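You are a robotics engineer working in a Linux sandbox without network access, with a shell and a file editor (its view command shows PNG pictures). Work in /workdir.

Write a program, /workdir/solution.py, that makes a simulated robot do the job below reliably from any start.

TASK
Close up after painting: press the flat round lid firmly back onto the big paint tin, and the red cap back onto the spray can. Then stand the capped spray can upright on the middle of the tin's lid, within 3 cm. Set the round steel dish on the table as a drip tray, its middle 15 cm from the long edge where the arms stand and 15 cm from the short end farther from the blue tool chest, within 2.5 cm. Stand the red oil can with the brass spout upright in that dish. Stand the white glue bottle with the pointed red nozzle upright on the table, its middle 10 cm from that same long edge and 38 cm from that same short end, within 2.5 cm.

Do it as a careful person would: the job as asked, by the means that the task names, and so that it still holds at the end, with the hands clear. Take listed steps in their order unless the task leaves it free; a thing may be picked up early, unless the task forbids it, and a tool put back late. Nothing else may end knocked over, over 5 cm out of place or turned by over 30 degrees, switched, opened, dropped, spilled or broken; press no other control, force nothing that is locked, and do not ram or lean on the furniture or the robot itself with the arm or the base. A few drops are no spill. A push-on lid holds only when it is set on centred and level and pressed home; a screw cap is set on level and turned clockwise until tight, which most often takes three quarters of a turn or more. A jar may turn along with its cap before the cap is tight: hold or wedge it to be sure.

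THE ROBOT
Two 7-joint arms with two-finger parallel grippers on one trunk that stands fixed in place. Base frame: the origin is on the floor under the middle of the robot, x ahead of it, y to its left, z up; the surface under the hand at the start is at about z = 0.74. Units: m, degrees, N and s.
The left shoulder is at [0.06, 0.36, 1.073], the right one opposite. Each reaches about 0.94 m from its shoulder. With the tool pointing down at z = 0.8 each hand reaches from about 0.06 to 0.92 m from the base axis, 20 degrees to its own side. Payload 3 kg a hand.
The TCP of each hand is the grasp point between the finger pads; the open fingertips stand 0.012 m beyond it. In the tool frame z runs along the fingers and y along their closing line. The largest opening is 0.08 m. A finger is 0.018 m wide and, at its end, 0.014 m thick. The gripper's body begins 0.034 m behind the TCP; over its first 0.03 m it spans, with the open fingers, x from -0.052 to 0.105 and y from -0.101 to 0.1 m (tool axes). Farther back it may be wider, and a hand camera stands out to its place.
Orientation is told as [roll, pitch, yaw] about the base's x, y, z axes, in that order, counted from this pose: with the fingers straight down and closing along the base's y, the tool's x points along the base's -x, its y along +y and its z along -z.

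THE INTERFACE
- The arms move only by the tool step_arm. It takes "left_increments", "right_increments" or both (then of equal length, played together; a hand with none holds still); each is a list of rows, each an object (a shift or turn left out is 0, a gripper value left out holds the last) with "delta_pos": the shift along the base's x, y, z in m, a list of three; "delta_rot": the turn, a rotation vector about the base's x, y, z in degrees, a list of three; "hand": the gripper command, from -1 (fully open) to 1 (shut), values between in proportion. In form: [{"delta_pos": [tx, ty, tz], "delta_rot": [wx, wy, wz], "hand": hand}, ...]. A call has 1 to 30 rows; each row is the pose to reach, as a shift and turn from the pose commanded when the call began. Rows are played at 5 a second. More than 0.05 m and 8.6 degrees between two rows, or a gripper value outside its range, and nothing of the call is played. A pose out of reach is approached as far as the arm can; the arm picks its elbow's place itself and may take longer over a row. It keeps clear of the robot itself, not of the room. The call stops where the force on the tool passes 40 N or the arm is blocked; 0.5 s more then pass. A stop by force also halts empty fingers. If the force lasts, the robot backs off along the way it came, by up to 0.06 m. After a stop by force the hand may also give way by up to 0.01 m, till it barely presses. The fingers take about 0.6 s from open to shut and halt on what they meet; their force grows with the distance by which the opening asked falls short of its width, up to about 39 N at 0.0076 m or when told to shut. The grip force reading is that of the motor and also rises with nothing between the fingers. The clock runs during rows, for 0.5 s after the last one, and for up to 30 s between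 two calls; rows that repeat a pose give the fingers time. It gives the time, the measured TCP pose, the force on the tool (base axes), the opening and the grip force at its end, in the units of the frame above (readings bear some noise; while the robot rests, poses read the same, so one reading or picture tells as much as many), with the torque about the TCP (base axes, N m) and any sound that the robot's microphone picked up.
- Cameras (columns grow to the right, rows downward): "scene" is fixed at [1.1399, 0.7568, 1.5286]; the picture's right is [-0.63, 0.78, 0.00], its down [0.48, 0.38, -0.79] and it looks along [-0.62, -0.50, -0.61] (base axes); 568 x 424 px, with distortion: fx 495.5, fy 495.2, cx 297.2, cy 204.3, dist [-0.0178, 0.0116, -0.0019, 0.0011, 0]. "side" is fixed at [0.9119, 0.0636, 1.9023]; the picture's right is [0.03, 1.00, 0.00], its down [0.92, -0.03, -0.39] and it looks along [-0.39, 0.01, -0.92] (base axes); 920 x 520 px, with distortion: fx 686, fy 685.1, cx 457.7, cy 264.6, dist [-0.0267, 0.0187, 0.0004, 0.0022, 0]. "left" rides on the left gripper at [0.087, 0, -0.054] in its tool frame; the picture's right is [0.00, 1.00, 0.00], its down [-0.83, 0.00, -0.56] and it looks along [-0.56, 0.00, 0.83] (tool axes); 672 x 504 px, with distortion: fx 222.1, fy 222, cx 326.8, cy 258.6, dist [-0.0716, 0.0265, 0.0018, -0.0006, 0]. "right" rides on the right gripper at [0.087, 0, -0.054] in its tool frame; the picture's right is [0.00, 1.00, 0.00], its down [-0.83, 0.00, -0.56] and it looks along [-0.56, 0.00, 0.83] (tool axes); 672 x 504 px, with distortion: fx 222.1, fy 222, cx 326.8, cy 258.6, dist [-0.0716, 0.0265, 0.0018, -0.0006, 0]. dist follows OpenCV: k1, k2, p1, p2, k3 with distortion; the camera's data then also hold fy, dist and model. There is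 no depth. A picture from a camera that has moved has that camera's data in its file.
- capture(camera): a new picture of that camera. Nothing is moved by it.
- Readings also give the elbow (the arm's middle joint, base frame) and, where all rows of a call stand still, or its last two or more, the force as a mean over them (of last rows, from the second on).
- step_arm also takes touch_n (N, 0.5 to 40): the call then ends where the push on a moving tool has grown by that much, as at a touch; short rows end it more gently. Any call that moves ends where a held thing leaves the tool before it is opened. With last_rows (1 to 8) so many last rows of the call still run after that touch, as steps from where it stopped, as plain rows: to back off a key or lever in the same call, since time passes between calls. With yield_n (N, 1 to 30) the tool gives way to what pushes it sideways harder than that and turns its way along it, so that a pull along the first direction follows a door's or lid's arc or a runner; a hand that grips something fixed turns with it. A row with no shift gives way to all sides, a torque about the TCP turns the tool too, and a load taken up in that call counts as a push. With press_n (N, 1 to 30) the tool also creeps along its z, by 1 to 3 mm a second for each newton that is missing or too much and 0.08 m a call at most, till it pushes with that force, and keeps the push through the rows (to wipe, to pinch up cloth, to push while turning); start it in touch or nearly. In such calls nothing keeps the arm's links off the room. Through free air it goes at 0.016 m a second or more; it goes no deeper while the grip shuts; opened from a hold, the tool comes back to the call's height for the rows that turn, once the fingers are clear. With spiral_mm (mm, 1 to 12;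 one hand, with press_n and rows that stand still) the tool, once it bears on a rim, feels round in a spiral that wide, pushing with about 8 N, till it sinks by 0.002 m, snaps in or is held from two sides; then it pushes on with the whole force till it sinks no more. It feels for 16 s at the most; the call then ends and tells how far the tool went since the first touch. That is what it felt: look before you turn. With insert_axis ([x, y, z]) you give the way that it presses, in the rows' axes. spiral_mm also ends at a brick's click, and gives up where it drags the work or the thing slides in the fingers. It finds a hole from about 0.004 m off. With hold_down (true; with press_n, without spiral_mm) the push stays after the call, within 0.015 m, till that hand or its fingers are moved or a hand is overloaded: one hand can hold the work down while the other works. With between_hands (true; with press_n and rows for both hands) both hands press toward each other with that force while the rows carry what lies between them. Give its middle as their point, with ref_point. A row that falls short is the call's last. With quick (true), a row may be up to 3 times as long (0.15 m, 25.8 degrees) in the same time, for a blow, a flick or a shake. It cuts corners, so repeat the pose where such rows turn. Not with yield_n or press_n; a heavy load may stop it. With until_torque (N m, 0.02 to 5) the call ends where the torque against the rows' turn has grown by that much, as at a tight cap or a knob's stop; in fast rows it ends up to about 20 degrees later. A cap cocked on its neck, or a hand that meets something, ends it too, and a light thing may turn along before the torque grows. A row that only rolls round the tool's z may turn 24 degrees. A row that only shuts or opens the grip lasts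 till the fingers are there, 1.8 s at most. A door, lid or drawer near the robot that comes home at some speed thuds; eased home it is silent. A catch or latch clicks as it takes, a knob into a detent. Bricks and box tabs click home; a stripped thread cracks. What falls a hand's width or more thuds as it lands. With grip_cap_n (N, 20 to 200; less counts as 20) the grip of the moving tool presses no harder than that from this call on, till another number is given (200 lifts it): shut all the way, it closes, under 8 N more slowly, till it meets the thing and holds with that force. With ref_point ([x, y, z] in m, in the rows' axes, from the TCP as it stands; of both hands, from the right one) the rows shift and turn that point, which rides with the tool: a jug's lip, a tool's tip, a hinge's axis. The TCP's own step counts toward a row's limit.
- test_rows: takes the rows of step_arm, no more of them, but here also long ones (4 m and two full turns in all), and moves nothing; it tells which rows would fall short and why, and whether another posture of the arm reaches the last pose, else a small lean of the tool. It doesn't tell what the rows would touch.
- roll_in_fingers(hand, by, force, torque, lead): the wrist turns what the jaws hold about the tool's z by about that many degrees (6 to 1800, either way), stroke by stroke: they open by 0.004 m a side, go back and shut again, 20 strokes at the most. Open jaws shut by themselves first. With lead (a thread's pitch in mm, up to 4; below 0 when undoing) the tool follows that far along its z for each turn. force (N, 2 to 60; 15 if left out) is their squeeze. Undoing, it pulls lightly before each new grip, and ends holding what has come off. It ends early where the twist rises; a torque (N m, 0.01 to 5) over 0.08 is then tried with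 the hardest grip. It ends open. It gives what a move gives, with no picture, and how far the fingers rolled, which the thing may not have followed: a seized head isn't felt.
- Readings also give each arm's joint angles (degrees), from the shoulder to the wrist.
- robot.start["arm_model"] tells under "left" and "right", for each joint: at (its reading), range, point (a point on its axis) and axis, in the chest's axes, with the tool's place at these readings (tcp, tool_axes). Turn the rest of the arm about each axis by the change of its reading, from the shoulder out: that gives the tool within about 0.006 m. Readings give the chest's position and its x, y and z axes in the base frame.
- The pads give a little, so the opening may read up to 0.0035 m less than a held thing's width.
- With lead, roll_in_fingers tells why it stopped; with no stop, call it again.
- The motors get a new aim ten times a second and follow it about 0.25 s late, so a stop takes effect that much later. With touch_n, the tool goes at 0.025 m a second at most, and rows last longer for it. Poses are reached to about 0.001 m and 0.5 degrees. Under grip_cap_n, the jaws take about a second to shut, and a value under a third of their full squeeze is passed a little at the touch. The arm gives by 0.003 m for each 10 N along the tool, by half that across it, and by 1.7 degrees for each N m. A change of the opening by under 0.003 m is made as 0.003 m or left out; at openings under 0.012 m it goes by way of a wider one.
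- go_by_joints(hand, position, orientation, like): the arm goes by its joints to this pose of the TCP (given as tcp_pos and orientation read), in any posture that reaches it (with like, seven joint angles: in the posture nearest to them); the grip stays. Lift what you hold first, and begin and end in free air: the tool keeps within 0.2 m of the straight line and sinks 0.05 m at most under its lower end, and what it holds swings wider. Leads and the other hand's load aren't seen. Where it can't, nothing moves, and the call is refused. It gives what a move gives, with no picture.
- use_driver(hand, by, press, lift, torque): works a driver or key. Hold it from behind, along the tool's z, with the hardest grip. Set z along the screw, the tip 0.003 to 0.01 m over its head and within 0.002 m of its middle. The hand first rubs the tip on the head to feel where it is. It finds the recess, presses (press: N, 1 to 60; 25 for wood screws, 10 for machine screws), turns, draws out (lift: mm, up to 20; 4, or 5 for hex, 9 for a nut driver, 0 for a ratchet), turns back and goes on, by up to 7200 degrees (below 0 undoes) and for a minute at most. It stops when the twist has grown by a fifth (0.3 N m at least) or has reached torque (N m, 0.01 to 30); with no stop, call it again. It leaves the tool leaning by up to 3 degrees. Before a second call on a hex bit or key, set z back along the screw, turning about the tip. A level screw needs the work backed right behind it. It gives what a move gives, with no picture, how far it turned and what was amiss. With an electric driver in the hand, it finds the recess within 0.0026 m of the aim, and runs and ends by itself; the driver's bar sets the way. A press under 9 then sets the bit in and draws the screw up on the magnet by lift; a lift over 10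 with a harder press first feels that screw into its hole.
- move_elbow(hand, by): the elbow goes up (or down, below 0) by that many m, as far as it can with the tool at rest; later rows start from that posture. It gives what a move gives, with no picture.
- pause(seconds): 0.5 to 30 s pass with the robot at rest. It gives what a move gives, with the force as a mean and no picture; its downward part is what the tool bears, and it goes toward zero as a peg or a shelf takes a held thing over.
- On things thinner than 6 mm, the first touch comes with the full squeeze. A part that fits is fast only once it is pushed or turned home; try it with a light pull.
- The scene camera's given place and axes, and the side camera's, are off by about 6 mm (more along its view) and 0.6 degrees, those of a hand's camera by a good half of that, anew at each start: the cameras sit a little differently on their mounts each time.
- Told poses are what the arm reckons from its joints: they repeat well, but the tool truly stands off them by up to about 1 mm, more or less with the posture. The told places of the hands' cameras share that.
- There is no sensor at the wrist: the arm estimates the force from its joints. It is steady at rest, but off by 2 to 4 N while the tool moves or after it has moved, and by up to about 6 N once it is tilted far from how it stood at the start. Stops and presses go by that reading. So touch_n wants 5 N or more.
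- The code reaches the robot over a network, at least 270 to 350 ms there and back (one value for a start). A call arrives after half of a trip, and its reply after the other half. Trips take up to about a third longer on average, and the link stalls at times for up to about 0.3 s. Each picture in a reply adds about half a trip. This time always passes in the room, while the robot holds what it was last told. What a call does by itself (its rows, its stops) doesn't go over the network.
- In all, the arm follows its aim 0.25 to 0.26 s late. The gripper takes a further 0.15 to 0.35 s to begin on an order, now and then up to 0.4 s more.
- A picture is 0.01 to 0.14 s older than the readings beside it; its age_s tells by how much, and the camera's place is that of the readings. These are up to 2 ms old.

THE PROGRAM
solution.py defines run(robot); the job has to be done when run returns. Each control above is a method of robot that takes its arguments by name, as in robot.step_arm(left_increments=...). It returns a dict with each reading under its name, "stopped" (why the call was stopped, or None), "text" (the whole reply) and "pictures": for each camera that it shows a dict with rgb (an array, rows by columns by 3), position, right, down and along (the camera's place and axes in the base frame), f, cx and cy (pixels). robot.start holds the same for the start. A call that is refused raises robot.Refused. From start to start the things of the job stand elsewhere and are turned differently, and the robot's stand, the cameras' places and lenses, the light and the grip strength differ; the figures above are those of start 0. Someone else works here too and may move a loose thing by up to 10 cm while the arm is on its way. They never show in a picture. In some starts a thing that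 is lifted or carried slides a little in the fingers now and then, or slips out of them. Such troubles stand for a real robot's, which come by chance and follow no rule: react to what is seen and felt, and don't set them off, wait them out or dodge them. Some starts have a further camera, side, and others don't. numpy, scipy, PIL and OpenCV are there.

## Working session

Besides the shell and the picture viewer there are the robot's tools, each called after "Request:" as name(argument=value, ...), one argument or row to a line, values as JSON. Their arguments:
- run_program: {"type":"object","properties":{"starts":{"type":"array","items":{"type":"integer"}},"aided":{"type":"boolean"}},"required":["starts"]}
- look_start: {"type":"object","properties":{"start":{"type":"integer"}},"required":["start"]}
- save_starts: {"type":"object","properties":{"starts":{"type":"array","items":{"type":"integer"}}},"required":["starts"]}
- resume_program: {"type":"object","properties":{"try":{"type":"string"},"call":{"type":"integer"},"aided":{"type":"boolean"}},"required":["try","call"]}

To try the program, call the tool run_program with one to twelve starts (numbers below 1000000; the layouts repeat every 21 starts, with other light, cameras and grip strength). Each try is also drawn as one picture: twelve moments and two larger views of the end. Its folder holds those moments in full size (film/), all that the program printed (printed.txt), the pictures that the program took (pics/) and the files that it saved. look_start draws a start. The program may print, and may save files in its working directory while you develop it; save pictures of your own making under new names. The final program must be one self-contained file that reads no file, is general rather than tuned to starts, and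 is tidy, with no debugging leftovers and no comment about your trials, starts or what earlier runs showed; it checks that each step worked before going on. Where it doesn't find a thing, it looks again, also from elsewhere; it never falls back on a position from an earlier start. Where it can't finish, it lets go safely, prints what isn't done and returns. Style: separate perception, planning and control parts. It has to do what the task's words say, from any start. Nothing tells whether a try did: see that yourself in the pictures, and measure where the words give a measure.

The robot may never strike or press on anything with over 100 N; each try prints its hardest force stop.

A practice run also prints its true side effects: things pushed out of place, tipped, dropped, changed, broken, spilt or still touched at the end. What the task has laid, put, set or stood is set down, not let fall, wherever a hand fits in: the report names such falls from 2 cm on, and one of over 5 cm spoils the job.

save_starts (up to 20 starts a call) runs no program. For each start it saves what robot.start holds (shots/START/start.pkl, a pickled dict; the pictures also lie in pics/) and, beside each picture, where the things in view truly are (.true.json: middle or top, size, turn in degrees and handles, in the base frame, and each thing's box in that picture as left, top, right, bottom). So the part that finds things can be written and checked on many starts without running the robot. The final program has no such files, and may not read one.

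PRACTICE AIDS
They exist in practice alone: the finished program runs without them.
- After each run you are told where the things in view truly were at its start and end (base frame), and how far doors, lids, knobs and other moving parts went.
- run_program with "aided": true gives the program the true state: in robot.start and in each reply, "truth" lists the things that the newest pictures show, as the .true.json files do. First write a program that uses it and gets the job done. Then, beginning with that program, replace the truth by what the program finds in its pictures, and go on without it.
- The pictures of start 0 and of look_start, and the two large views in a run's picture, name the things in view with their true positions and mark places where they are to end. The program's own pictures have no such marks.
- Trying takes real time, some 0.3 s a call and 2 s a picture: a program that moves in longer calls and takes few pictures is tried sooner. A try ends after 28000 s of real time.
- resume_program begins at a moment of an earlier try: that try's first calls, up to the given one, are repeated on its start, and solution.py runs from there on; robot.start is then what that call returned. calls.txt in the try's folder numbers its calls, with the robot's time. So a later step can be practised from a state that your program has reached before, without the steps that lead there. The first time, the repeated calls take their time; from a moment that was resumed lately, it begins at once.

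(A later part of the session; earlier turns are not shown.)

Request:
run_program(
  starts=[1,8,9,10,11,12,13,14,15],
  aided=true,
)

```text
start 1: the program ran to its end; ended at 340 s after 160 calls; force stops 0; side effects: none; picture: runs/024_start1/film.png
truly, at the start (base frame, m): paint tin middle [0.861, 0.369, 0.818], turned 1.0 degrees; spray can middle [0.489, 0.023, 0.829], turned 27.0 degrees; lid middle [0.54, 0.34, 0.742], turned -90.0 degrees; steel parts dish middle [0.641, -0.198, 0.761], turned 89.0 degrees; table front strip top [0.56, 0.17, 0.74], turned -90.0 degrees; oil can middle [0.713, 0.039, 0.833], turned 164.0 degrees; parts dish top [0.641, -0.198, 0.754], turned 89.0 degrees; glue bottle middle [0.853, 0.179, 0.827], turned -119.0 degrees; red test probe middle [0.791, -0.138, 0.773], turned 155.0 degrees; wall switch middle [0.787, -0.121, 0.756], turned -98.0 degrees; red test lead middle [0.82, -0.137, 0.765]; red lead plug middle [0.806, -0.172, 0.744], turned 146.0 degrees; black test lead middle [0.814, -0.133, 0.747]; lid middle [0.55, 0.18, 0.766], turned -90.0 degrees; spare lead with a bare end middle [0.856, -0.119, 0.767]; black lead plug middle [0.87, -0.111, 0.744], turned 80.0 degrees
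truly, at the end (base frame, m): paint tin middle [0.861, 0.369, 0.818], turned 1.0 degrees; spray can middle [0.861, 0.369, 0.99], turned 35.0 degrees; lid middle [0.861, 0.369, 0.899], turned -108.0 degrees; steel parts dish middle [0.584, -0.256, 0.761], turned 92.0 degrees; table front strip top [0.56, 0.17, 0.74], turned -90.0 degrees; oil can middle [0.61, -0.264, 0.847], turned 163.0 degrees; parts dish top [0.584, -0.256, 0.754], turned 92.0 degrees; glue bottle middle [0.533, -0.025, 0.827], turned -149.0 degrees
truly, parts that move: wall switch toggle turns from -26 (shut) to 26 (open) degrees: -26 at the start, -26 to -26 on the way, -26 at the end; multimeter dial turns from -60 (shut) to 60 (open) degrees: -60 at the start, -60 to -60 on the way, -60 at the end
87 Trouble: the capped can left the left hand

start 8: the program ran to its end; ended at 355 s after 162 calls; force stops 0; side effects: none; picture: runs/024_start8/film.png
truly, at the start (base frame, m): paint tin middle [0.811, 0.374, 0.818], turned -59.0 degrees; spray can middle [0.564, 0.124, 0.829], turned 169.0 degrees; lid middle [0.54, 0.39, 0.742], turned -90.0 degrees; steel parts dish middle [0.717, -0.289, 0.761], turned -175.0 degrees; table front strip top [0.56, 0.22, 0.74], turned -90.0 degrees; oil can middle [0.535, 0.005, 0.833], turned -164.0 degrees; parts dish top [0.717, -0.289, 0.754], turned -175.0 degrees; glue bottle middle [0.763, 0.17, 0.827], turned -21.0 degrees; lid middle [0.55, 0.23, 0.766], turned -90.0 degrees; red test probe middle [0.791, -0.088, 0.773], turned 155.0 degrees; wall switch middle [0.787, -0.071, 0.756], turned -98.0 degrees; red test lead middle [0.82, -0.087, 0.765]; red lead plug middle [0.806, -0.122, 0.744], turned 146.0 degrees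; black test lead middle [0.814, -0.083, 0.747]; spare lead with a bare end middle [0.856, -0.069, 0.767]
truly, at the end (base frame, m): paint tin middle [0.811, 0.374, 0.818], turned -59.0 degrees; spray can middle [0.812, 0.374, 0.99], turned 179.0 degrees; lid middle [0.811, 0.374, 0.899], turned -126.0 degrees; steel parts dish middle [0.583, -0.206, 0.761], turned -180.0 degrees; table front strip top [0.56, 0.22, 0.74], turned -90.0 degrees; oil can middle [0.611, -0.199, 0.847], turned -165.0 degrees; parts dish top [0.583, -0.206, 0.754], turned -180.0 degrees; glue bottle middle [0.534, 0.025, 0.827], turned -81.0 degrees
truly, parts that move: wall switch toggle turns from -26 (shut) to 26 (open) degrees: -26 at the start, -26 to -26 on the way, -26 at the end; multimeter dial turns from -60 (shut) to 60 (open) degrees: -60 at the start, -60 to -60 on the way, -60 at the end; chrome tape hook slides from 0 (shut) to 950 (open) mm: -0 at the start, -0 to -0 on the way, -0 at the end; large diagonal pliers handle turns from 0 (shut) to 32 (open) degrees: 0 at the start, 0 to 0 on the way, 0 at the end
89 Trouble: the capped can left the left hand

start 9: the program ran to its end; ended at 348 s after 161 calls; force stops 0; side effects: none; picture: runs/024_start9/film.png
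truly, at the start (base frame, m): paint tin middle [0.871, 0.317, 0.818], turned -130.0 degrees; spray can middle [0.464, -0.045, 0.829], turned 106.0 degrees; lid middle [0.54, 0.34, 0.742], turned -90.0 degrees; steel parts dish middle [0.638, -0.332, 0.761], turned -53.0 degrees; table front strip top [0.56, 0.17, 0.74], turned -90.0 degrees; oil can middle [0.574, 0.08, 0.833], turned 8.0 degrees; parts dish top [0.638, -0.332, 0.754], turned -53.0 degrees; glue bottle middle [0.757, 0.143, 0.827], turned -145.0 degrees; red test probe middle [0.791, -0.137, 0.773], turned 155.0 degrees; wall switch middle [0.787, -0.121, 0.756], turned -98.0 degrees; red test lead middle [0.82, -0.136, 0.765]; lid middle [0.55, 0.18, 0.766], turned -90.0 degrees; black test lead middle [0.814, -0.133, 0.747]; red lead plug middle [0.806, -0.172, 0.744], turned 146.0 degrees; spare lead with a bare end middle [0.856, -0.119, 0.767]
truly, at the end (base frame, m): paint tin middle [0.871, 0.317, 0.818], turned -130.0 degrees; spray can middle [0.874, 0.318, 0.99], turned 106.0 degrees; lid middle [0.871, 0.317, 0.899], turned -114.0 degrees; steel parts dish middle [0.582, -0.257, 0.761], turned -52.0 degrees; table front strip top [0.56, 0.17, 0.74], turned -90.0 degrees; oil can middle [0.553, -0.26, 0.847], turned 8.0 degrees; parts dish top [0.582, -0.257, 0.754], turned -52.0 degrees; glue bottle middle [0.53, -0.029, 0.827], turned -146.0 degrees
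truly, parts that move: wall switch toggle turns from -26 (shut) to 26 (open) degrees: -26 at the start, -26 to -26 on the way, -26 at the end; multimeter dial turns from -60 (shut) to 60 (open) degrees: -60 at the start, -60 to -60 on the way, -60 at the end; chrome tape hook slides from 0 (shut) to 950 (open) mm: -0 at the start, -0 to -0 on the way, -0 at the end

start 10: the program ran to its end; ended at 328 s after 149 calls; force stops 0; side effects: none; picture: runs/024_start10/film.png
truly, at the start (base frame, m): paint tin middle [0.781, 0.405, 0.818], turned 110.0 degrees; spray can middle [0.632, 0.156, 0.829], turned -96.0 degrees; lid middle [0.54, 0.39, 0.742], turned -90.0 degrees; steel parts dish middle [0.654, -0.252, 0.761], turned 1.0 degrees; table front strip top [0.56, 0.22, 0.74], turned -90.0 degrees; oil can middle [0.539, -0.015, 0.833], turned 35.0 degrees; parts dish top [0.654, -0.252, 0.754], turned 1.0 degrees; glue bottle middle [0.769, 0.216, 0.827], turned 78.0 degrees; red test probe middle [0.791, -0.088, 0.773], turned 155.0 degrees; wall switch middle [0.787, -0.071, 0.756], turned -98.0 degrees; red test lead middle [0.82, -0.087, 0.765]
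truly, at the end (base frame, m): paint tin middle [0.781, 0.405, 0.818], turned 110.0 degrees; spray can middle [0.784, 0.405, 0.99], turned -82.0 degrees; lid middle [0.781, 0.405, 0.899], turned -114.0 degrees; steel parts dish middle [0.58, -0.206, 0.761], turned 0.0 degrees; table front strip top [0.56, 0.22, 0.74], turned -90.0 degrees; oil can middle [0.554, -0.216, 0.847], turned 20.0 degrees; parts dish top [0.58, -0.206, 0.754], turned 0.0 degrees; glue bottle middle [0.531, 0.027, 0.827], turned -12.0 degrees
truly, parts that move: wall switch toggle turns from -26 (shut) to 26 (open) degrees: -26 at the start, -26 to -26 on the way, -26 at the end; multimeter dial turns from -60 (shut) to 60 (open) degrees: -60 at the start, -60 to -60 on the way, -60 at the end

start 11: the program ran to its end; ended at 352 s after 162 calls; force stops 0; side effects: none; picture: runs/024_start11/film.png
truly, at the start (base frame, m): paint tin middle [0.682, 0.387, 0.818], turned 73.0 degrees; spray can middle [0.53, -0.067, 0.829], turned -172.0 degrees; lid middle [0.49, 0.34, 0.742], turned -90.0 degrees; steel parts dish middle [0.468, -0.319, 0.761], turned 61.0 degrees; table front strip top [0.51, 0.17, 0.74], turned -90.0 degrees; oil can middle [0.652, 0.091, 0.833], turned -139.0 degrees; parts dish top [0.468, -0.319, 0.754], turned 61.0 degrees; glue bottle middle [0.829, 0.237, 0.827], turned 57.0 degrees; red test probe middle [0.741, -0.138, 0.773], turned 155.0 degrees; wall switch toggle middle [0.723, -0.114, 0.756], turned to -26.0 degrees (shut -26.0, open 26.0); wall switch middle [0.737, -0.121, 0.756], turned -98.0 degrees; red test lead middle [0.77, -0.137, 0.765]; black test lead middle [0.764, -0.133, 0.747]; lid middle [0.5, 0.18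, 0.766], turned -90.0 degrees; spare lead with a bare end middle [0.806, -0.119, 0.767]; red lead plug middle [0.756, -0.172, 0.744], turned 146.0 degrees
truly, at the end (base frame, m): paint tin middle [0.682, 0.387, 0.818], turned 73.0 degrees; spray can middle [0.683, 0.387, 0.988], turned -142.0 degrees; lid middle [0.681, 0.386, 0.897], turned -116.0 degrees; steel parts dish middle [0.531, -0.256, 0.761], turned 66.0 degrees; table front strip top [0.51, 0.17, 0.74], turned -90.0 degrees; oil can middle [0.556, -0.244, 0.847], turned -154.0 degrees; parts dish top [0.531, -0.256, 0.754], turned 66.0 degrees; glue bottle middle [0.481, -0.026, 0.827], turned -18.0 degrees
truly, parts that move: wall switch toggle turns from -26 (shut) to 26 (open) degrees: -26 at the start, -26 to -26 on the way, -26 at the end; multimeter dial turns from -60 (shut) to 60 (open) degrees: -60 at the start, -60 to -60 on the way, -60 at the end

start 12: the program ran to its end; ended at 359 s after 159 calls; force stops 0; side effects: none; picture: runs/024_start12/film.png
truly, at the start (base frame, m): paint tin middle [0.811, 0.315, 0.818], turned 37.0 degrees; spray can middle [0.464, -0.115, 0.829], turned -162.0 degrees; lid middle [0.54, 0.29, 0.742], turned -90.0 degrees; steel parts dish middle [0.51, -0.292, 0.761], turned 131.0 degrees; table front strip top [0.56, 0.12, 0.74], turned -90.0 degrees; oil can middle [0.604, -0.061, 0.833], turned -67.0 degrees; parts dish top [0.51, -0.292, 0.754], turned 131.0 degrees; glue bottle middle [0.73, 0.073, 0.827], turned -152.0 degrees; red test probe middle [0.791, -0.187, 0.773], turned 155.0 degrees; lid middle [0.55, 0.13, 0.766], turned -90.0 degrees; wall switch middle [0.787, -0.171, 0.756], turned -98.0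 degrees; red test lead middle [0.82, -0.186, 0.765]; red lead plug middle [0.806, -0.222, 0.744], turned 146.0 degrees; black test lead middle [0.814, -0.183, 0.747]; spare lead with a bare end middle [0.856, -0.169, 0.767]
truly, at the end (base frame, m): paint tin middle [0.811, 0.315, 0.818], turned 37.0 degrees; spray can middle [0.812, 0.315, 0.99], turned -132.0 degrees; lid middle [0.811, 0.315, 0.899], turned -120.0 degrees; steel parts dish middle [0.583, -0.306, 0.761], turned 129.0 degrees; table front strip top [0.56, 0.12, 0.74], turned -90.0 degrees; oil can middle [0.608, -0.296, 0.847], turned -157.0 degrees; parts dish top [0.583, -0.306, 0.754], turned 129.0 degrees; glue bottle middle [0.532, -0.077, 0.827], turned -151.0 degrees
truly, parts that move: multimeter dial turns from -60 (shut) to 60 (open) degrees: -60 at the start, -60 to -60 on the way, -60 at the end; wall switch toggle turns from -26 (shut) to 26 (open) degrees: -26 at the start, -26 to -26 on the way, -26 at the end

start 13: the program ran to its end; ended at 352 s after 166 calls; force stops 1, the hardest at 40 N; side effects: none; picture: runs/024_start13/film.png
truly, at the start (base frame, m): paint tin middle [0.699, 0.396, 0.818], turned -96.0 degrees; spray can middle [0.596, 0.14, 0.829], turned 63.0 degrees; lid middle [0.49, 0.34, 0.742], turned -90.0 degrees; steel parts dish middle [0.612, -0.306, 0.761], turned 5.0 degrees; table front strip top [0.51, 0.17, 0.74], turned -90.0 degrees; oil can middle [0.468, -0.047, 0.833], turned 39.0 degrees; parts dish top [0.612, -0.306, 0.754], turned 5.0 degrees; glue bottle middle [0.8, 0.226, 0.827], turned -66.0 degrees; lid middle [0.5, 0.18, 0.766], turned -90.0 degrees; red test probe middle [0.741, -0.138,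 0.773], turned 155.0 degrees; wall switch toggle middle [0.723, -0.114, 0.756], turned to -26.0 degrees (shut -26.0, open 26.0); wall switch middle [0.737, -0.121, 0.756], turned -98.0 degrees; red test lead middle [0.77, -0.137, 0.765]; black test lead middle [0.764, -0.133, 0.747]; red lead plug middle [0.756, -0.172, 0.744], turned 146.0 degrees; spare lead with a bare end middle [0.806, -0.119, 0.767]
truly, at the end (base frame, m): paint tin middle [0.699, 0.396, 0.818], turned -96.0 degrees; spray can middle [0.703, 0.395, 0.988], turned 64.0 degrees; lid middle [0.699, 0.395, 0.897], turned -117.0 degrees; steel parts dish middle [0.529, -0.255, 0.761], turned 0.0 degrees; table front strip top [0.51, 0.17, 0.74], turned -90.0 degrees; oil can middle [0.503, -0.267, 0.847], turned 25.0 degrees; parts dish top [0.529, -0.255, 0.754], turned 0.0 degrees; glue bottle middle [0.48, -0.024, 0.827], turned 174.0 degrees; lid middle [0.703, 0.395, 1.071], turned -118.0 degrees
truly, parts that move: wall switch toggle turns from -26 (shut) to 26 (open) degrees: -26 at the start, -26 to -26 on the way, -26 at the end; multimeter dial turns from -60 (shut) to 60 (open) degrees: -60 at the start, -60 to -60 on the way, -60 at the end
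156 Trouble: step_arm was refused: row 1 steps farther than a row can; nothing moved
158 Trouble: step_arm was refused: row 1 steps farther than a row can; nothing moved
160 Trouble: step_arm was refused: row 1 steps farther than a row can; nothing moved

start 14: the program ran to its end; ended at 353 s after 154 calls; force stops 0; side effects: none; picture: runs/024_start14/film.png
truly, at the start (base frame, m): paint tin middle [0.682, 0.358, 0.818], turned 13.0 degrees; spray can middle [0.433, 0.017, 0.829], turned -162.0 degrees; lid middle [0.49, 0.34, 0.742], turned -90.0 degrees; steel parts dish middle [0.575, -0.313, 0.761], turned 90.0 degrees; table front strip top [0.51, 0.17, 0.74], turned -90.0 degrees; oil can middle [0.562, -0.008, 0.833], turned 96.0 degrees; parts dish top [0.575, -0.313, 0.754], turned 90.0 degrees; glue bottle middle [0.718, 0.03, 0.827], turned 59.0 degrees; red test probe middle [0.741, -0.138, 0.773], turned 155.0 degrees; wall switch middle [0.737, -0.121, 0.756], turned -98.0 degrees; red test lead middle [0.77, -0.137, 0.765]; red lead plug middle [0.756, -0.172, 0.744], turned 146.0 degrees; black test lead middle [0.764, -0.133, 0.747]; lid middle [0.5, 0.18, 0.766], turned -90.0 degrees; spare lead with a bare end middle [0.806, -0.119, 0.767]; black lead plug middle [0.82, -0.111, 0.744], turned 80.0 degrees
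truly, at the end (base frame, m): paint tin middle [0.682, 0.358, 0.818], turned 13.0 degrees; spray can middle [0.684, 0.358, 0.99], turned -161.0 degrees; lid middle [0.682, 0.358, 0.899], turned -114.0 degrees; steel parts dish middle [0.533, -0.257, 0.761], turned 92.0 degrees; table front strip top [0.51, 0.17, 0.74], turned -90.0 degrees; oil can middle [0.536, -0.286, 0.847], turned 96.0 degrees; parts dish top [0.533, -0.257, 0.754], turned 92.0 degrees; glue bottle middle [0.484, -0.029, 0.827], turned 88.0 degrees
truly, parts that move: multimeter dial turns from -60 (shut) to 60 (open) degrees: -60 at the start, -60 to -60 on the way, -60 at the end; wall switch toggle turns from -26 (shut) to 26 (open) degrees: -26 at the start, -26 to -26 on the way, -26 at the end

start 15: the program ran to its end; ended at 349 s after 157 calls; force stops 0; side effects: none; picture: runs/024_start15/film.png
truly, at the start (base frame, m): paint tin middle [0.721, 0.314, 0.818], turned -20.0 degrees; spray can middle [0.368, -0.151, 0.829], turned -84.0 degrees; lid middle [0.39, 0.29, 0.742], turned -90.0 degrees; steel parts dish middle [0.527, -0.392, 0.761], turned -176.0 degrees; table front strip top [0.41, 0.12, 0.74], turned -90.0 degrees; oil can middle [0.498, -0.086, 0.833], turned 74.0 degrees; parts dish top [0.527, -0.392, 0.754], turned -176.0 degrees; glue bottle middle [0.619, 0.138, 0.827], turned 115.0 degrees; red test probe middle [0.641, -0.188, 0.773], turned 155.0 degrees; wall switch toggle middle [0.623, -0.164, 0.756], turned to -26.0 degrees (shut -26.0, open 26.0); red test lead middle [0.67, -0.187, 0.765]; wall switch middle [0.637, -0.171, 0.756], turned -98.0 degrees; spare lead with a bare end middle [0.706, -0.169, 0.767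]; black test lead middle [0.664, -0.183, 0.747]; red lead plug middle [0.656, -0.222, 0.744], turned 146.0 degrees; lid middle [0.4, 0.13, 0.766], turned -90.0 degrees
truly, at the end (base frame, m): paint tin middle [0.721, 0.314, 0.818], turned -20.0 degrees; spray can middle [0.722, 0.313, 0.99], turned -84.0 degrees; lid middle [0.721, 0.314, 0.899], turned -126.0 degrees; steel parts dish middle [0.434, -0.308, 0.761], turned -175.0 degrees; table front strip top [0.41, 0.12, 0.74], turned -90.0 degrees; oil can middle [0.425, -0.338, 0.847], turned 74.0 degrees; parts dish top [0.434, -0.308, 0.754], turned -175.0 degrees; glue bottle middle [0.383, -0.077, 0.827], turned 175.0 degrees
truly, parts that move: wall switch toggle turns from -26 (shut) to 26 (open) degrees: -26 at the start, -26 to -26 on the way, -26 at the end; multimeter dial turns from -60 (shut) to 60 (open) degrees: -60 at the start, -60 to -60 on the way, -60 at the end; large diagonal pliers handle turns from 0 (shut) to 32 (open) degrees: 0 at the start, 0 to 0 on the way, 0 at the end; chrome tape hook slides from 0 (shut) to 950 (open) mm: -0 at the start, -0 to -0 on the way, -0 at the end; chrome tape lock slides from 0 (shut) to 5 (open) mm: 0 at the start, 0 to 0 on the way, 0 at the end
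```

```bash
cd /workdir/dev; ls; wc -l src/*; cat mk.sh; cat lg.py; ls /workdir/runs | tail -30
```

```text
cs.py
drop.py
ds.py
e1.py
e2.py
e3.py
e4.py
e5.py
ed.py
ev.py
fake.py
kin0.py
last.sh
lg.py
lib0.py
lidlog.py
mc.py
mk.sh
mk_aided.sh
mont.py
moved.py
noside.py
post.py
post2.py
prof.py
prof2.py
pv.py
s0.py
s1.py
s2.py
s3.py
s4.py
s5.py
s6.py
s7.py
s8.py
s9.py
say.txt
slides.py
spy.py
src
src_aided
t1.py
t2.py
tr.py
truth.py
v
vw.py
x1.py
x2.py
xlib.py
  184 src/a_shapes.py
  567 src/b_see.py
  439 src/c_plan.py
  177 src/d_control.py
  455 src/e_job.py
 1822 total
#!/bin/bash
# mk.sh [extra files...]: build solution.py
cd /workdir/dev; cat src/a_shapes.py src/b_see.py src/c_plan.py src/d_control.py src/e_job.py "$@" > ../solution.py; python3 -m pyflakes ../solution.py 2>/dev/null | head; python3 -c "exec(open('/workdir/solution.py').read())"; wc -l ../solution.py
import pickle,sys,glob,numpy as np
def load_log(run):
    d=glob.glob(f'/workdir/runs/{run}')[0]
    return pickle.load(open(d+'/log.pkl','rb'))
if __name__=='__main__':
    L=load_log(sys.argv[1])['log']; a,b=int(sys.argv[2]),int(sys.argv[3]); h=sys.argv[4] if len(sys.argv)>4 else 'left'; nm=sys.argv[5] if len(sys.argv)>5 else 'lid'
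    for e in L:
        if a<=e['n']<=b:
            r=e['rep']; kw=' '.join(f"{k[:5]}={len(v) if 'incr' in k else v}" for k,v in e['kw'].items() if k not in('insert_axis','position','orientation','like'))
            t=e['truth'].get(nm,{})
            if e['name']=='capture': continue
            print(e['n'],kw,r.get(h+'_tcp_pos'),r.get(h+'_ft_force'),r.get(h+'_finger_gap'),(r['stopped'] or '')[:30],*[l for l in r['text'].splitlines() if l.startswith('heard')],*([t.get('centre'),t.get('tilt'),'*' if nm in e['fresh'] else ''] if t else []))
016_start45
016_start46
016_start47
016_start48
016_start49
016_start50
016_start51
017_start44
018_start44
019_start41
020_start43
021_start41
022_start41
023_start0
023_start1
023_start2
023_start3
023_start4
023_start5
023_start6
023_start7
024_start1
024_start10
024_start11
024_start12
024_start13
024_start14
024_start15
024_start8
024_start9
```

```bash
cd /workdir/dev; cat src/d_control.py
```

```text
# ======================================================================================
# Control
# ======================================================================================

MAX_ROWS = 30
BRISK, STEADY, GENTLE, CREEP = 0.045, 0.028, 0.012, 0.002  # metres a row
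TOUCH_N = 6.0
ARM_GIVE = np.array([0.0002, 0.0002, 0.0004])  # metres a newton


class Slipped(Trouble):
    """What the hand held has left it."""


class Hindered(Trouble):
    """A hand was stopped in what should be free air, or fell short."""


class Link:
    """The line to the robot: keeps the latest readings, and what was heard."""

    def __init__(self, robot):
        self.robot = robot
        self.readings = robot.start
        self.sounds = []

    def call(self, control, **arguments):
        try:
            reply = getattr(self.robot, control)(**arguments)
        except self.robot.Refused as refusal:
            raise Trouble(f"{control} was refused: {refusal}") from refusal
        if "left_tcp_pos" in reply:
            self.readings = reply
        self.sounds += [line for line in reply["text"].splitlines() if line.startswith("heard")]
        return reply

    def heard(self, sound):
        return sum(sound in line for line in self.sounds)

    def picture(self, camera):
        return self.call("capture", camera=camera)["pictures"][camera]


def eased_shares(length, pace):
    """Shares of a path for successive rows: none longer than pace, and shorter ones at both ends."""
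    for count in itertools.count(1):
        rank = np.arange(1, count + 1)
        steps = np.minimum(pace, 0.011 * np.minimum(rank, rank[::-1]) - 0.004)
        if steps.sum() >= length:
            return np.cumsum(steps) / steps.sum()


class Arm:
    """Moves one hand, and keeps track of its commanded pose and of what it holds."""

    def __init__(self, link, hand):
        self.link, self.hand = link, hand
        self.load = None
        self.aim = np.zeros(6)
        self.aim = self.pose

    def reading(self, name):
        return np.array(self.link.readings[f"{self.hand}_{name}"])

    @property
    def gap(self):
        return float(self.reading("finger_gap"))

    @property
    def pose(self):
        """The measured pose, with its yaw counted on from the commanded one."""
        turn = Rotation.from_euler("xyz", self.reading("orientation"), degrees=True).as_matrix()
        return pose_of(self.reading("tcp_pos"), turn @ TOOL_DOWN, self.aim[5])

    def rows(self, poses, gap=None):
        turns = Rotation.from_matrix(tool_axes(poses) @ tool_axes(self.aim).T).as_rotvec(degrees=True)
        grip = {} if gap is None else {"hand": float(np.clip(1 - 2 * gap / FULL_GAP, -1, 1))}
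        return [{"delta_pos": (pose - self.aim)[:3].tolist(), "delta_rot": turn.tolist(), **grip}
                for pose, turn in zip(poses, turns)]

    def settle(self, poses, reply, yielded=False):
        """Note where a call has left the commanded pose."""
        self.aim = poses[len(poses) // 2]
        miss = np.abs(self.pose - poses[-1])
        astray = reply["stopped"] or yielded or miss[:3].max() > 0.004 or miss[3:].max() > 2
        self.aim = self.pose if astray else poses[-1]

    def play(self, poses, gap=None, **options):
        """One call. Returns why it was stopped, or None."""
        reply = self.link.call("step_arm", **{f"{self.hand}_increments": self.rows(poses, gap)}, **options)
        self.settle(poses, reply, "press_n" in options)
        if self.load and "held thing left" in (reply["stopped"] or ""):
            raise Slipped(f"the {self.load.name} left the {self.hand} hand")
        if self.load and self.link.heard("pop"):
            raise Trouble("a cap was heard to pop off")
        return reply["stopped"]

    def follow(self, waypoints, pace, gap=None, **options):
        """Go along the waypoints in as few calls as will do. Returns why it was stopped, or None."""
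        path = np.vstack([self.aim, waypoints])
        length = path_length(path)[-1]
        sweep = np.abs(np.diff(path[:, 3:], axis=0)).sum()
        calls = next(count for count in itertools.count(1)
                     if len(eased_shares(length / count, pace)) <= MAX_ROWS and min(sweep, length / count / 0.0058) < 170)
        for call in range(calls):
            stopped = self.play(spread(path, (call + eased_shares(length / calls, pace)) / calls), gap, **options)
            if stopped:
                return stopped
        return None

    def move(self, waypoints, pace=None, gap=None):
        """Go through free air; being stopped or falling short is trouble."""
        goal = np.atleast_2d(waypoints)[-1]
        stopped = self.follow(waypoints, pace or (STEADY if self.load else BRISK), gap)
        if not stopped and pose_distance(self.aim, goal) > 0.003:
            stopped = self.follow(goal, GENTLE)
        if stopped or pose_distance(self.aim, goal) > 0.015:
            raise Hindered(stopped or f"the {self.hand} hand fell short of {np.round(goal, 2)}")

    def shift(self, by, pace=None, gap=None):
        self.move(shifted(self.aim, by), pace, gap)

    def feel(self, goal, pace=CREEP, force=TOUCH_N):
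        """Go toward goal until something is touched. Returns whether something was."""
        return bool(self.follow(goal, pace, touch_n=force))

    def set_gap(self, gap):
        self.play(np.array([self.aim]), gap)

    def release(self, gap):
        self.load = None
        self.set_gap(gap)

    def bear_down(self, force, seconds=0.8, slide=np.zeros(3), pace=CREEP):
        """Push straight down with this force, and then slide on while still pushing."""
        shares = np.zeros(round(seconds * 5))
        if slide.any():
            shares = np.r_[shares, eased_shares(np.linalg.norm(slide), pace), 1.0]
        start = self.aim
        for first in range(0, len(shares), MAX_ROWS):
            poses = np.array([shifted(start, share * slide) for share in shares[first:first + MAX_ROWS]])
            if self.play(at_height(poses, self.aim[2]), press_n=force, insert_axis=[0, 0, -1]):
                break

    def press_home(self, forces):
        """From a touch, push straight down with each force in turn until a snap is heard; then ease off."""
        rest, total, snaps = self.reading("ft_force") * (1 - UP), np.zeros(3), self.link.heard("snap")
        for force in forces:
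            step = (self.reading("ft_force") - rest - force * UP) * ARM_GIVE
            rows = [{"delta_pos": (share * step).tolist()} for share in (*eased_shares(np.linalg.norm(step), CREEP), 1.0)]
            stopped = self.link.call("step_arm", **{f"{self.hand}_increments": rows})["stopped"]
            total = np.zeros(3) if stopped else total + step
            if stopped:
                self.aim = self.pose
            if stopped or self.link.heard("snap") > snaps:
                break
        self.aim = shifted(self.aim, total)

    def take_posture(self, joints):
        """Stay at this pose, but with the joints as near to these as may be."""
        self.settle([self.aim], self.link.call("go_by_joints", hand=self.hand, position=self.aim[:3].tolist(),
                                               orientation=self.reading("orientation").tolist(), like=joints.tolist()))


def move_together(link, goals):
    """Move several empty hands at once, each straight to its pose."""
    paths = {arm: np.array([arm.aim, goal]) for arm, goal in goals.items()}
    shares = eased_shares(max(path_length(path)[-1] for path in paths.values()), BRISK)
    for part in np.array_split(shares, -(-len(shares) // 20)):
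        poses = {arm: spread(path, part) for arm, path in paths.items()}
        reply = link.call("step_arm", **{f"{arm.hand}_increments": arm.rows(poses[arm]) for arm in poses})
        for arm in poses:
            arm.settle(poses[arm], reply)
        if reply["stopped"]:
            raise Hindered(reply["stopped"])
```

```bash
cd /workdir/dev; sed -n 1,420p src/e_job.py
```

```text
# ======================================================================================
# The job
# ======================================================================================

# The steps in their order, by the thing that each one moves.
STEPS = {
    "lid": "press the lid onto the paint tin",
    "cap": "press the cap onto the spray can",
    "capped can": "stand the capped spray can on the tin's lid",
    "dish": "set the dish in its place",
    "oil": "stand the oil can in the dish",
    "glue": "stand the glue bottle in its place",
}
CLOSED_BY = {"lid": "closed tin", "cap": "capped can"}
TABLE_PLACES = {"dish": (0.15, 0.15), "glue": (0.10, 0.38)}
NEAR_ENOUGH = {"capped can": 0.02, "dish": 0.013, "oil": 0.022, "glue": 0.013}
MAX_ATTEMPTS = 8
HOVER = 0.08
# How high over its support a thing is held while the cameras check both.
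CHECK_HEIGHT = {"can": 0.07, "closed tin": 0.04, "dish": 0.055, "table": 0.03}

PARK = {"left": np.array([0.43, 0.76, 1.14, 0, 0, 0]), "right": np.array([0.43, -0.76, 1.14, 0, 0, 0])}
# Pairs of poses, left and right, from which the hands' cameras see the table from all sides.
SURVEY = np.array([((0.46, 0.25, 1.09, 0, 20, 0), (0.42, -0.30, 1.06, 0, 20, 0)),
                   ((0.68, 0.24, 1.09, 0, -5, 40), (0.62, -0.34, 1.06, 0, 0, 55)),
                   ((0.66, 0.46, 1.09, 0, 10, -25), (0.64, -0.08, 1.08, 0, 5, 0)),
                   ((0.52, 0.48, 1.06, 0, 0, -75), (0.48, -0.02, 1.08, 0, 10, -55))])


class Job:
    """Takes the steps in their order, checks each one, and takes again whatever has not worked."""

    def __init__(self, robot):
        self.link = Link(robot)
        self.world = World()
        self.planner = Planner(robot.start, self.world)
        self.arms = {hand: Arm(self.link, hand) for hand in HANDS}
        self.cameras = {name: Camera() for name in (*HANDS, *robot.start["pictures"])}
        self.fixed_cameras = [name for name in self.cameras if name not in HANDS]
        self.grip = None
        self.fallen = set()

    # ---- The order of work ----

    def do(self):
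        self.survey()
        attempts = dict.fromkeys(STEPS, 0)
        for _ in range(3):
            while name := next((name for name in self.undone() if attempts[name] < MAX_ATTEMPTS), None):
                attempts[name] += 1
                self.attempt(self.take_step, name)
            if self.attempt(self.inspect) and not self.undone():
                return

    def attempt(self, action, *arguments):
        try:
            self.find_lost_things()
            action(*arguments)
            return True
        except Trouble as trouble:
            print(f"Trouble: {trouble}")
            with contextlib.suppress(Trouble):
                self.recover(trouble)
            return False

    def goal(self, name):
        if name in TABLE_PLACES:
            return Goal(self.world.table.place(*TABLE_PLACES[name]))
        return Goal(self.world.seat(name), SEATS[name][0], self.goal("glue").foot if name == "oil" else None)

    def is_done(self, name):
        things = self.world.things
        if name in CLOSED_BY:
            return CLOSED_BY[name] in things or CLOSED_BY[name] in self.world.lost
        if name not in things.keys() - self.fallen or (name in SEATS and SEATS[name][0] not in things) or self.holder(name):
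            return False
        return things[name].tilt < 5 and np.linalg.norm(things[name].foot - self.goal(name).foot) < NEAR_ENOUGH[name]

    def undone(self):
        return [name for name in STEPS if not self.is_done(name)]

    def holder(self, name):
        return next((arm for arm in self.arms.values() if arm.load and arm.load.name == name), None)

    def take_step(self, name):
        if not self.holder(name):
            self.empty_hands()
        if name == "lid":
            self.close_tin()
        elif name == "cap":
            self.cap_can()
        elif not self.is_done(name):
            self.leave(self.bring(name, lambda: self.goal(name)))

    def inspect(self):
        """Take the hands clear and see that everything is still where it was left."""
        self.empty_hands()
        self.park()
        self.watch(None, *self.world.things)

    def recover(self, trouble):
        """Bring what is known about the hands' loads up to date after trouble."""
        if self.link.heard("pop"):
            self.note_pop()
        for arm in self.arms.values():
            if arm.load and (isinstance(trouble, Slipped) or not self.grip.holds(arm.gap)):
                self.note_fall(arm)
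        if isinstance(trouble, Hindered):
            self.empty_hands()
            self.park()

    def note_fall(self, arm):
        self.world.believe(arm.load.carried_to(arm.pose))
        self.world.lose(arm.load.name)
        self.fallen.add(arm.load.name)
        arm.release(self.grip.opening)
        arm.shift(0.05 * UP)
        self.link.call("pause", seconds=2)
        if self.link.heard("pop"):
            self.note_pop()

    def note_pop(self):
        """The cap has come off the can; a hand that held them may still hold one of the two."""
        self.link.sounds.clear()
        arm = self.holder("capped can")
        if arm:
            self.world.things["capped can"] = arm.load.carried_to(arm.pose)
        if "capped can" in self.world.things:
            self.world.lose("capped can")
        if "capped can" in self.world.lost:
            self.world.lost.update(dict.fromkeys(("can", "cap"), self.world.lost.pop("capped can")))
        if arm:
            name, height = ("cap", CAN_SHOULDER) if np.linalg.norm(arm.load.foot) > CAN_SHOULDER else ("can", 0)
            arm.load = Thing(name, arm.load.point(0, height), arm.load.axes)
            self.world.believe(arm.load.carried_to(arm.pose))

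    # ---- Looking ----

    def look(self, *cameras):
        robot = np.vstack([self.planner.arms[hand].body_balls(np.radians(arm.reading("joint angles")), arm.gap)
                           for hand, arm in self.arms.items()])
        return [View(self.link.picture(name), self.cameras[name], name in HANDS, robot) for name in cameras]

    def survey(self):
        """Look the table over, and again from other poses while something is missing."""
        views = []
        for rise, turn in ((0, 0), (0.06, 30), (0.06, -30)):
            for poses in SURVEY + [0, 0, rise, 0, 0, turn]:
                move_together(self.link, dict(zip(self.arms.values(), poses)))
                views += self.look(*HANDS)
            move_together(self.link, {arm: PARK[hand] for hand, arm in self.arms.items()})
            views += self.look(*self.fixed_cameras)
            if self.world.discover(views):
                break
        if self.world.table is None:
            raise Trouble("the table's edges or the blue tool chest were not found")

    def watch(self, arm, *focus):
        """Look with this arm's camera and the fixed ones, and bring what is known up to date.

        It is trouble if a thing in focus is gone. Returns whether the arm's load was measured.
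        """
        views = self.look(*([arm.hand] if arm else []), *self.fixed_cameras)
        held = arm.load.name if arm and arm.load else None
        if held:
            self.world.believe(arm.load.carried_to(arm.pose))
        measured = held in focus and self.world.refresh_held(views, held, arm.pose)
        if measured:
            arm.load = self.world.things[held].relative_to(arm.pose)
        unseen = self.world.refresh(views, focus, held)
        for name in unseen:
            self.world.lose(name)
        if unseen:
            raise Trouble(f"not where it was: the {', the '.join(unseen)}")
        return measured

    def look_round(self, place):
        """Views of a place from several sides, taken with the nearest free hand."""
        arm = min((arm for arm in self.arms.values() if not arm.load),
                  key=lambda arm: level_distance(place, self.planner.arms[arm.hand].shoulder))
        views = []
        for pose in self.planner.lookouts(arm.hand, place):
            with contextlib.suppress(Trouble):
                self.reach_for(arm, pose, FULL_GAP)
                views += self.look(arm.hand)
        self.park()
        return views + self.look(*self.fixed_cameras)

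    def find_lost_things(self):
        for name, place in list(self.world.lost.items()):
            nearest = min(HANDS, key=lambda hand: level_distance(self.arms[hand].aim, place))
            if not self.world.seek(self.look(nearest, *self.fixed_cameras), name, 0.25):
                self.empty_hands()
                views = self.look_round(place)
                if not any(self.world.seek(views, name, radius) for radius in (0.25, 0.75)):
                    print(f"The {name} is nowhere to be seen.")
                    del self.world.lost[name]

    # ---- Getting about ----

    def park(self, but=None):
        for hand, arm in self.arms.items():
            if arm is not but and level_distance(arm.aim, PARK[hand]) > 0.02:
                arm.move(self.planner.route(hand, arm.aim, PARK[hand], arm.gap, arm.load))

    def travel(self, arm, pose, gap=None, ignore=()):
        self.park(but=arm)
        arm.move(self.planner.route(arm.hand, arm.aim, pose, max(arm.gap, gap or 0), arm.load, ignore), gap=gap)

    def reach_for(self, arm, pose, gap):
        """Take an empty hand to a new place of work, in the posture that the planner reckons with."""
        kinematics = self.planner.arms[arm.hand]
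        if np.abs(arm.reading("joint angles") - kinematics.posture(pose))[:3].max() > 35:
            self.travel(arm, kinematics.ready_pose(pose), gap)
            with contextlib.suppress(Trouble):
                arm.take_posture(kinematics.posture(arm.aim))
        self.travel(arm, pose, gap)

    # ---- Picking up and setting down ----

    def close_on(self, arm, thing, grip):
        arm.set_gap(0)
        if not grip.holds(arm.gap):
            gap = arm.gap
            arm.set_gap(grip.opening)
            raise Trouble(f"the fingers shut to {1000 * gap:.0f} mm, which is no hold on the {thing.name}")
        arm.load, self.grip = thing.relative_to(arm.pose), grip

    def pick(self, name, goal):
        """Take hold of a thing in a way that suits its goal. Returns the arm."""
        for _ in range(4):
            transfer = self.planner.transfer(self.world.thing(name), goal())
            if transfer is None:
                self.make_room(name, goal())
                raise Trouble(f"no hand has room to move the {name}")
            arm, planned = self.arms[transfer.hand], transfer.grip.pose
            self.reach_for(arm, shifted(planned, HOVER * UP), transfer.grip.opening)
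            self.watch(arm, name)
            thing = self.world.thing(name)
            grip = min(grips_on(thing), key=lambda grip: pose_distance(grip.pose, planned))
            if pose_distance(grip.pose, planned) < 0.025 and level_distance(grip.pose, planned) < 0.008:
                break
        else:
            raise Trouble(f"the {name} does not stay in one place")
        arm.move([shifted(grip.pose, rise * UP) for rise in (HOVER, HOVER / 2)], STEADY)
        if arm.feel(grip.pose, 0.005) and pose_distance(arm.aim, grip.pose) > 0.008:
            arm.shift(HOVER / 2 * UP)
            raise Trouble(f"the hand met something on its way down to the {name}")
        self.close_on(arm, thing, grip)
        return arm

    def bring(self, name, goal):
        """Carry a thing to its goal, which may move meanwhile, and lower it till it rests. Returns the arm."""
        arm = self.holder(name) or self.pick(name, goal)
        hover = CHECK_HEIGHT[goal().support]
        for _ in range(4):
            cost, planned = self.planner.best_place(arm.hand, arm.aim, arm.load, self.grip.opening, goal())
            if not np.isfinite(cost):
                self.set_aside(name)
                raise Trouble(f"the {arm.hand} hand has no room to set the {name} down")
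            self.travel(arm, shifted(planned, hover * UP))
            undone = self.undone()
            doubt = 0.015 if self.watch(arm, name, goal().support) else 0.04
            if self.undone() != undone:
                raise Trouble("something that was in its place has been moved")
            place = placing(planned, arm.load, goal().foot)
            if level_distance(place, planned) < 0.015:
                break
        else:
            raise Trouble(f"the place for the {name} keeps changing")
        arm.move(shifted(place, hover * UP), GENTLE)
        if not arm.feel(shifted(place, -0.015 * UP), 0.003) or arm.aim[2] > place[2] + doubt:
            arm.move(shifted(place, hover * UP), GENTLE)
            raise Trouble(f"the {name} did not come to rest at the height of its place")
        return arm

    def let_go(self, arm):
        """Open the fingers on a thing that stands, and draw the hand up."""
        thing = arm.load.carried_to(arm.pose)
        self.world.note_standing(thing)
        self.fallen.discard(thing.name)
        arm.release(self.grip.opening)
        arm.shift(HOVER * UP, STEADY)

    def leave(self, arm):
        name = arm.load.name
        self.let_go(arm)
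        self.watch(arm, name)

    def spare_goal(self, name, *keep_free):
        keep_free = [*keep_free, *self.world.lost.values(), *(self.goal(name).foot for name in TABLE_PLACES)]
        return self.planner.spare_place(self.world.thing(name), keep_free)

    def set_aside(self, name):
        spare = self.spare_goal(name)
        self.leave(self.bring(name, lambda: spare))

    def make_room(self, name, goal):
        """Move a thing that can't be taken to its goal to a roomier place, or else what is in its way."""
        thing = self.world.thing(name)
        for mover in filter(None, (self.planner.in_the_way(thing, goal), thing)):
            spare = self.spare_goal(mover.name, goal.foot, mover.foot)
            if self.planner.transfer(mover, spare):
                return self.leave(self.bring(mover.name, lambda: spare))

    def empty_hands(self):
        for arm in self.arms.values():
            if arm.load and arm.load.name == "lid":
                self.lay_lid(arm, self.grip.pose)
            elif arm.load:
                self.set_aside(arm.load.name)

    def give_up(self):
        """Set down whatever is still held, if need be on what is right below it, and take the hands clear."""
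        with contextlib.suppress(Trouble):
            self.empty_hands()
        for arm in self.arms.values():
            with contextlib.suppress(Trouble):
                if arm.load and arm.feel(shifted(arm.aim, (TABLE_Z - 0.02 - arm.load.carried_to(arm.aim).foot[2]) * UP), 0.005):
                    self.let_go(arm)
        with contextlib.suppress(Trouble):
            self.park()

    # ---- The cap ----

    def cap_can(self):
        if self.world.thing("can").tilt > 5:
            self.empty_hands()
            self.set_aside("can")
        arm = self.bring("cap", lambda: self.goal("cap"))
        self.link.sounds.clear()
        for force in (22, 30):
            if not self.link.heard("snap"):
                arm.bear_down(force, 1.6)
        if not self.link.heard("snap"):
            arm.shift(0.06 * UP, GENTLE)
            raise Trouble("the cap did not snap on")
        self.let_go(arm)
        self.world.join("capped can", "can", "cap")

    # ---- The lid ----

    def close_tin(self):
        """The lid is too flat to grip where it lies: slide it over the table's edge and pinch it there."""
        arm = self.arms["left" if self.world.table.along[1] > 0 else "right"]
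        if not arm.load and level_distance(self.world.thing("lid").foot, self.world.seat("lid")) > TIN_RADIUS:
            self.drag_lid(arm)
            self.pinch_lid(arm)
        if arm.load:
            self.carry_lid(arm)
        self.press_lid(arm)

    def fingertip_pose(self, arm, place, gap, ignore):
        """A pose with the fingertips just over a place."""
        poses = np.array([np.r_[place + 0.024 * UP, 0, -lean, yaw] for yaw in YAWS for lean in (0, 10, 20, 30, 42)])
        return self.planner.best_pose(arm.hand, poses, gap, -poses[:, 4] / 15, ignore)

    def drag_lid(self, arm):
        gap, ignore = 0.04, ("lid", "table")
        self.reach_for(arm, shifted(self.fingertip_pose(arm, self.world.thing("lid").foot, gap, ignore), HOVER * UP), gap)
        path = None
        for _ in range(8):
            self.watch(arm, "lid")
            lid, table = self.world.thing("lid"), self.world.table
            near = path is not None and level_distance(lid.foot, path[-1]) < 0.04
            path = path[-1:] if near else self.planner.lid_ledge(arm.hand, lid)
            slide = (path[0] - lid.foot) * (1 - UP)
            if len(path) == 1 and abs(slide @ table.inward) < 0.005 and abs(slide @ table.along) < 0.03:
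                return
            lead = min(0.03, 0.1 * np.linalg.norm(slide)) * unit(slide) + 0.01 * table.inward
            pose = self.fingertip_pose(arm, lid.foot + lead, gap, ignore)
            self.travel(arm, pose, gap, ("lid",))
            arm.feel(shifted(pose, -0.016 * UP), 0.003)
            arm.bear_down(10, 0.6, slide + 0.15 * (slide @ table.along) * table.along, GENTLE)
            self.world.things["lid"] = replace(lid, foot=lid.foot + 0.9 * slide)
            arm.shift(0.09 * UP)
        raise Trouble("the lid did not slide to the table's edge")

    def pinch_lid(self, arm):
        lid = self.world.thing("lid")
        pinch = self.planner.best_pose(arm.hand, self.planner.lid_pinches(arm.hand, lid.foot), 0.03,
                                       np.array([0, 0, 0.2]), ("lid", "table"), (0, 0.1, 0.2))
        ahead = tool_axes(pinch)[:, 2]
        self.travel(arm, shifted(pinch, -0.055 * ahead), 0.03)
        self.watch(None)
        if level_distance(self.world.thing("lid").foot, lid.foot) > 0.01:
            raise Trouble("the lid has been moved")
        arm.move(shifted(pinch, -0.026 * ahead), GENTLE)
        arm.feel(pinch, 0.005)
        try:
            self.close_on(arm, lid, Grip(pinch, 0.025, LID_HEIGHT))
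        except Trouble:
            arm.shift(-0.055 * ahead, GENTLE)
            raise

    def carry_lid(self, arm):
        for _ in range(4):
            self.travel(arm, shifted(self.planner.lid_laying(arm.hand, arm.load), 0.03 * UP))
            tin = self.world.thing("tin")
            self.watch(arm)
            if self.world.thing("tin") is tin:
                self.link.sounds.clear()
                return self.lay_lid(arm, shifted(arm.aim, -0.03 * UP))
        raise Trouble("the tin does not stay in one place")

    def lay_lid(self, arm, pose):
        self.travel(arm, shifted(pose, 0.008 * UP))
        arm.feel(shifted(pose, 0.0005 * UP))
        self.world.note_standing(arm.load.carried_to(arm.pose))
        arm.release(self.grip.opening)
        arm.shift(-0.035 * tool_axes(pose)[:, 2], GENTLE)

    def seat_lid(self, arm):
        """With shut fingers, slide the lid into its seat on the tin. Returns the pose over its middle."""
        for _ in range(6):
            seat = self.world.seat("lid")
            pose = self.fingertip_pose(arm, seat + LID_HEIGHT * UP, 0, ("lid", "tin"))
            self.reach_for(arm, shifted(pose, 0.07 * UP), 0)
            self.watch(arm, "lid")
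            slide = (seat - self.world.thing("lid").foot) * (1 - UP)
```

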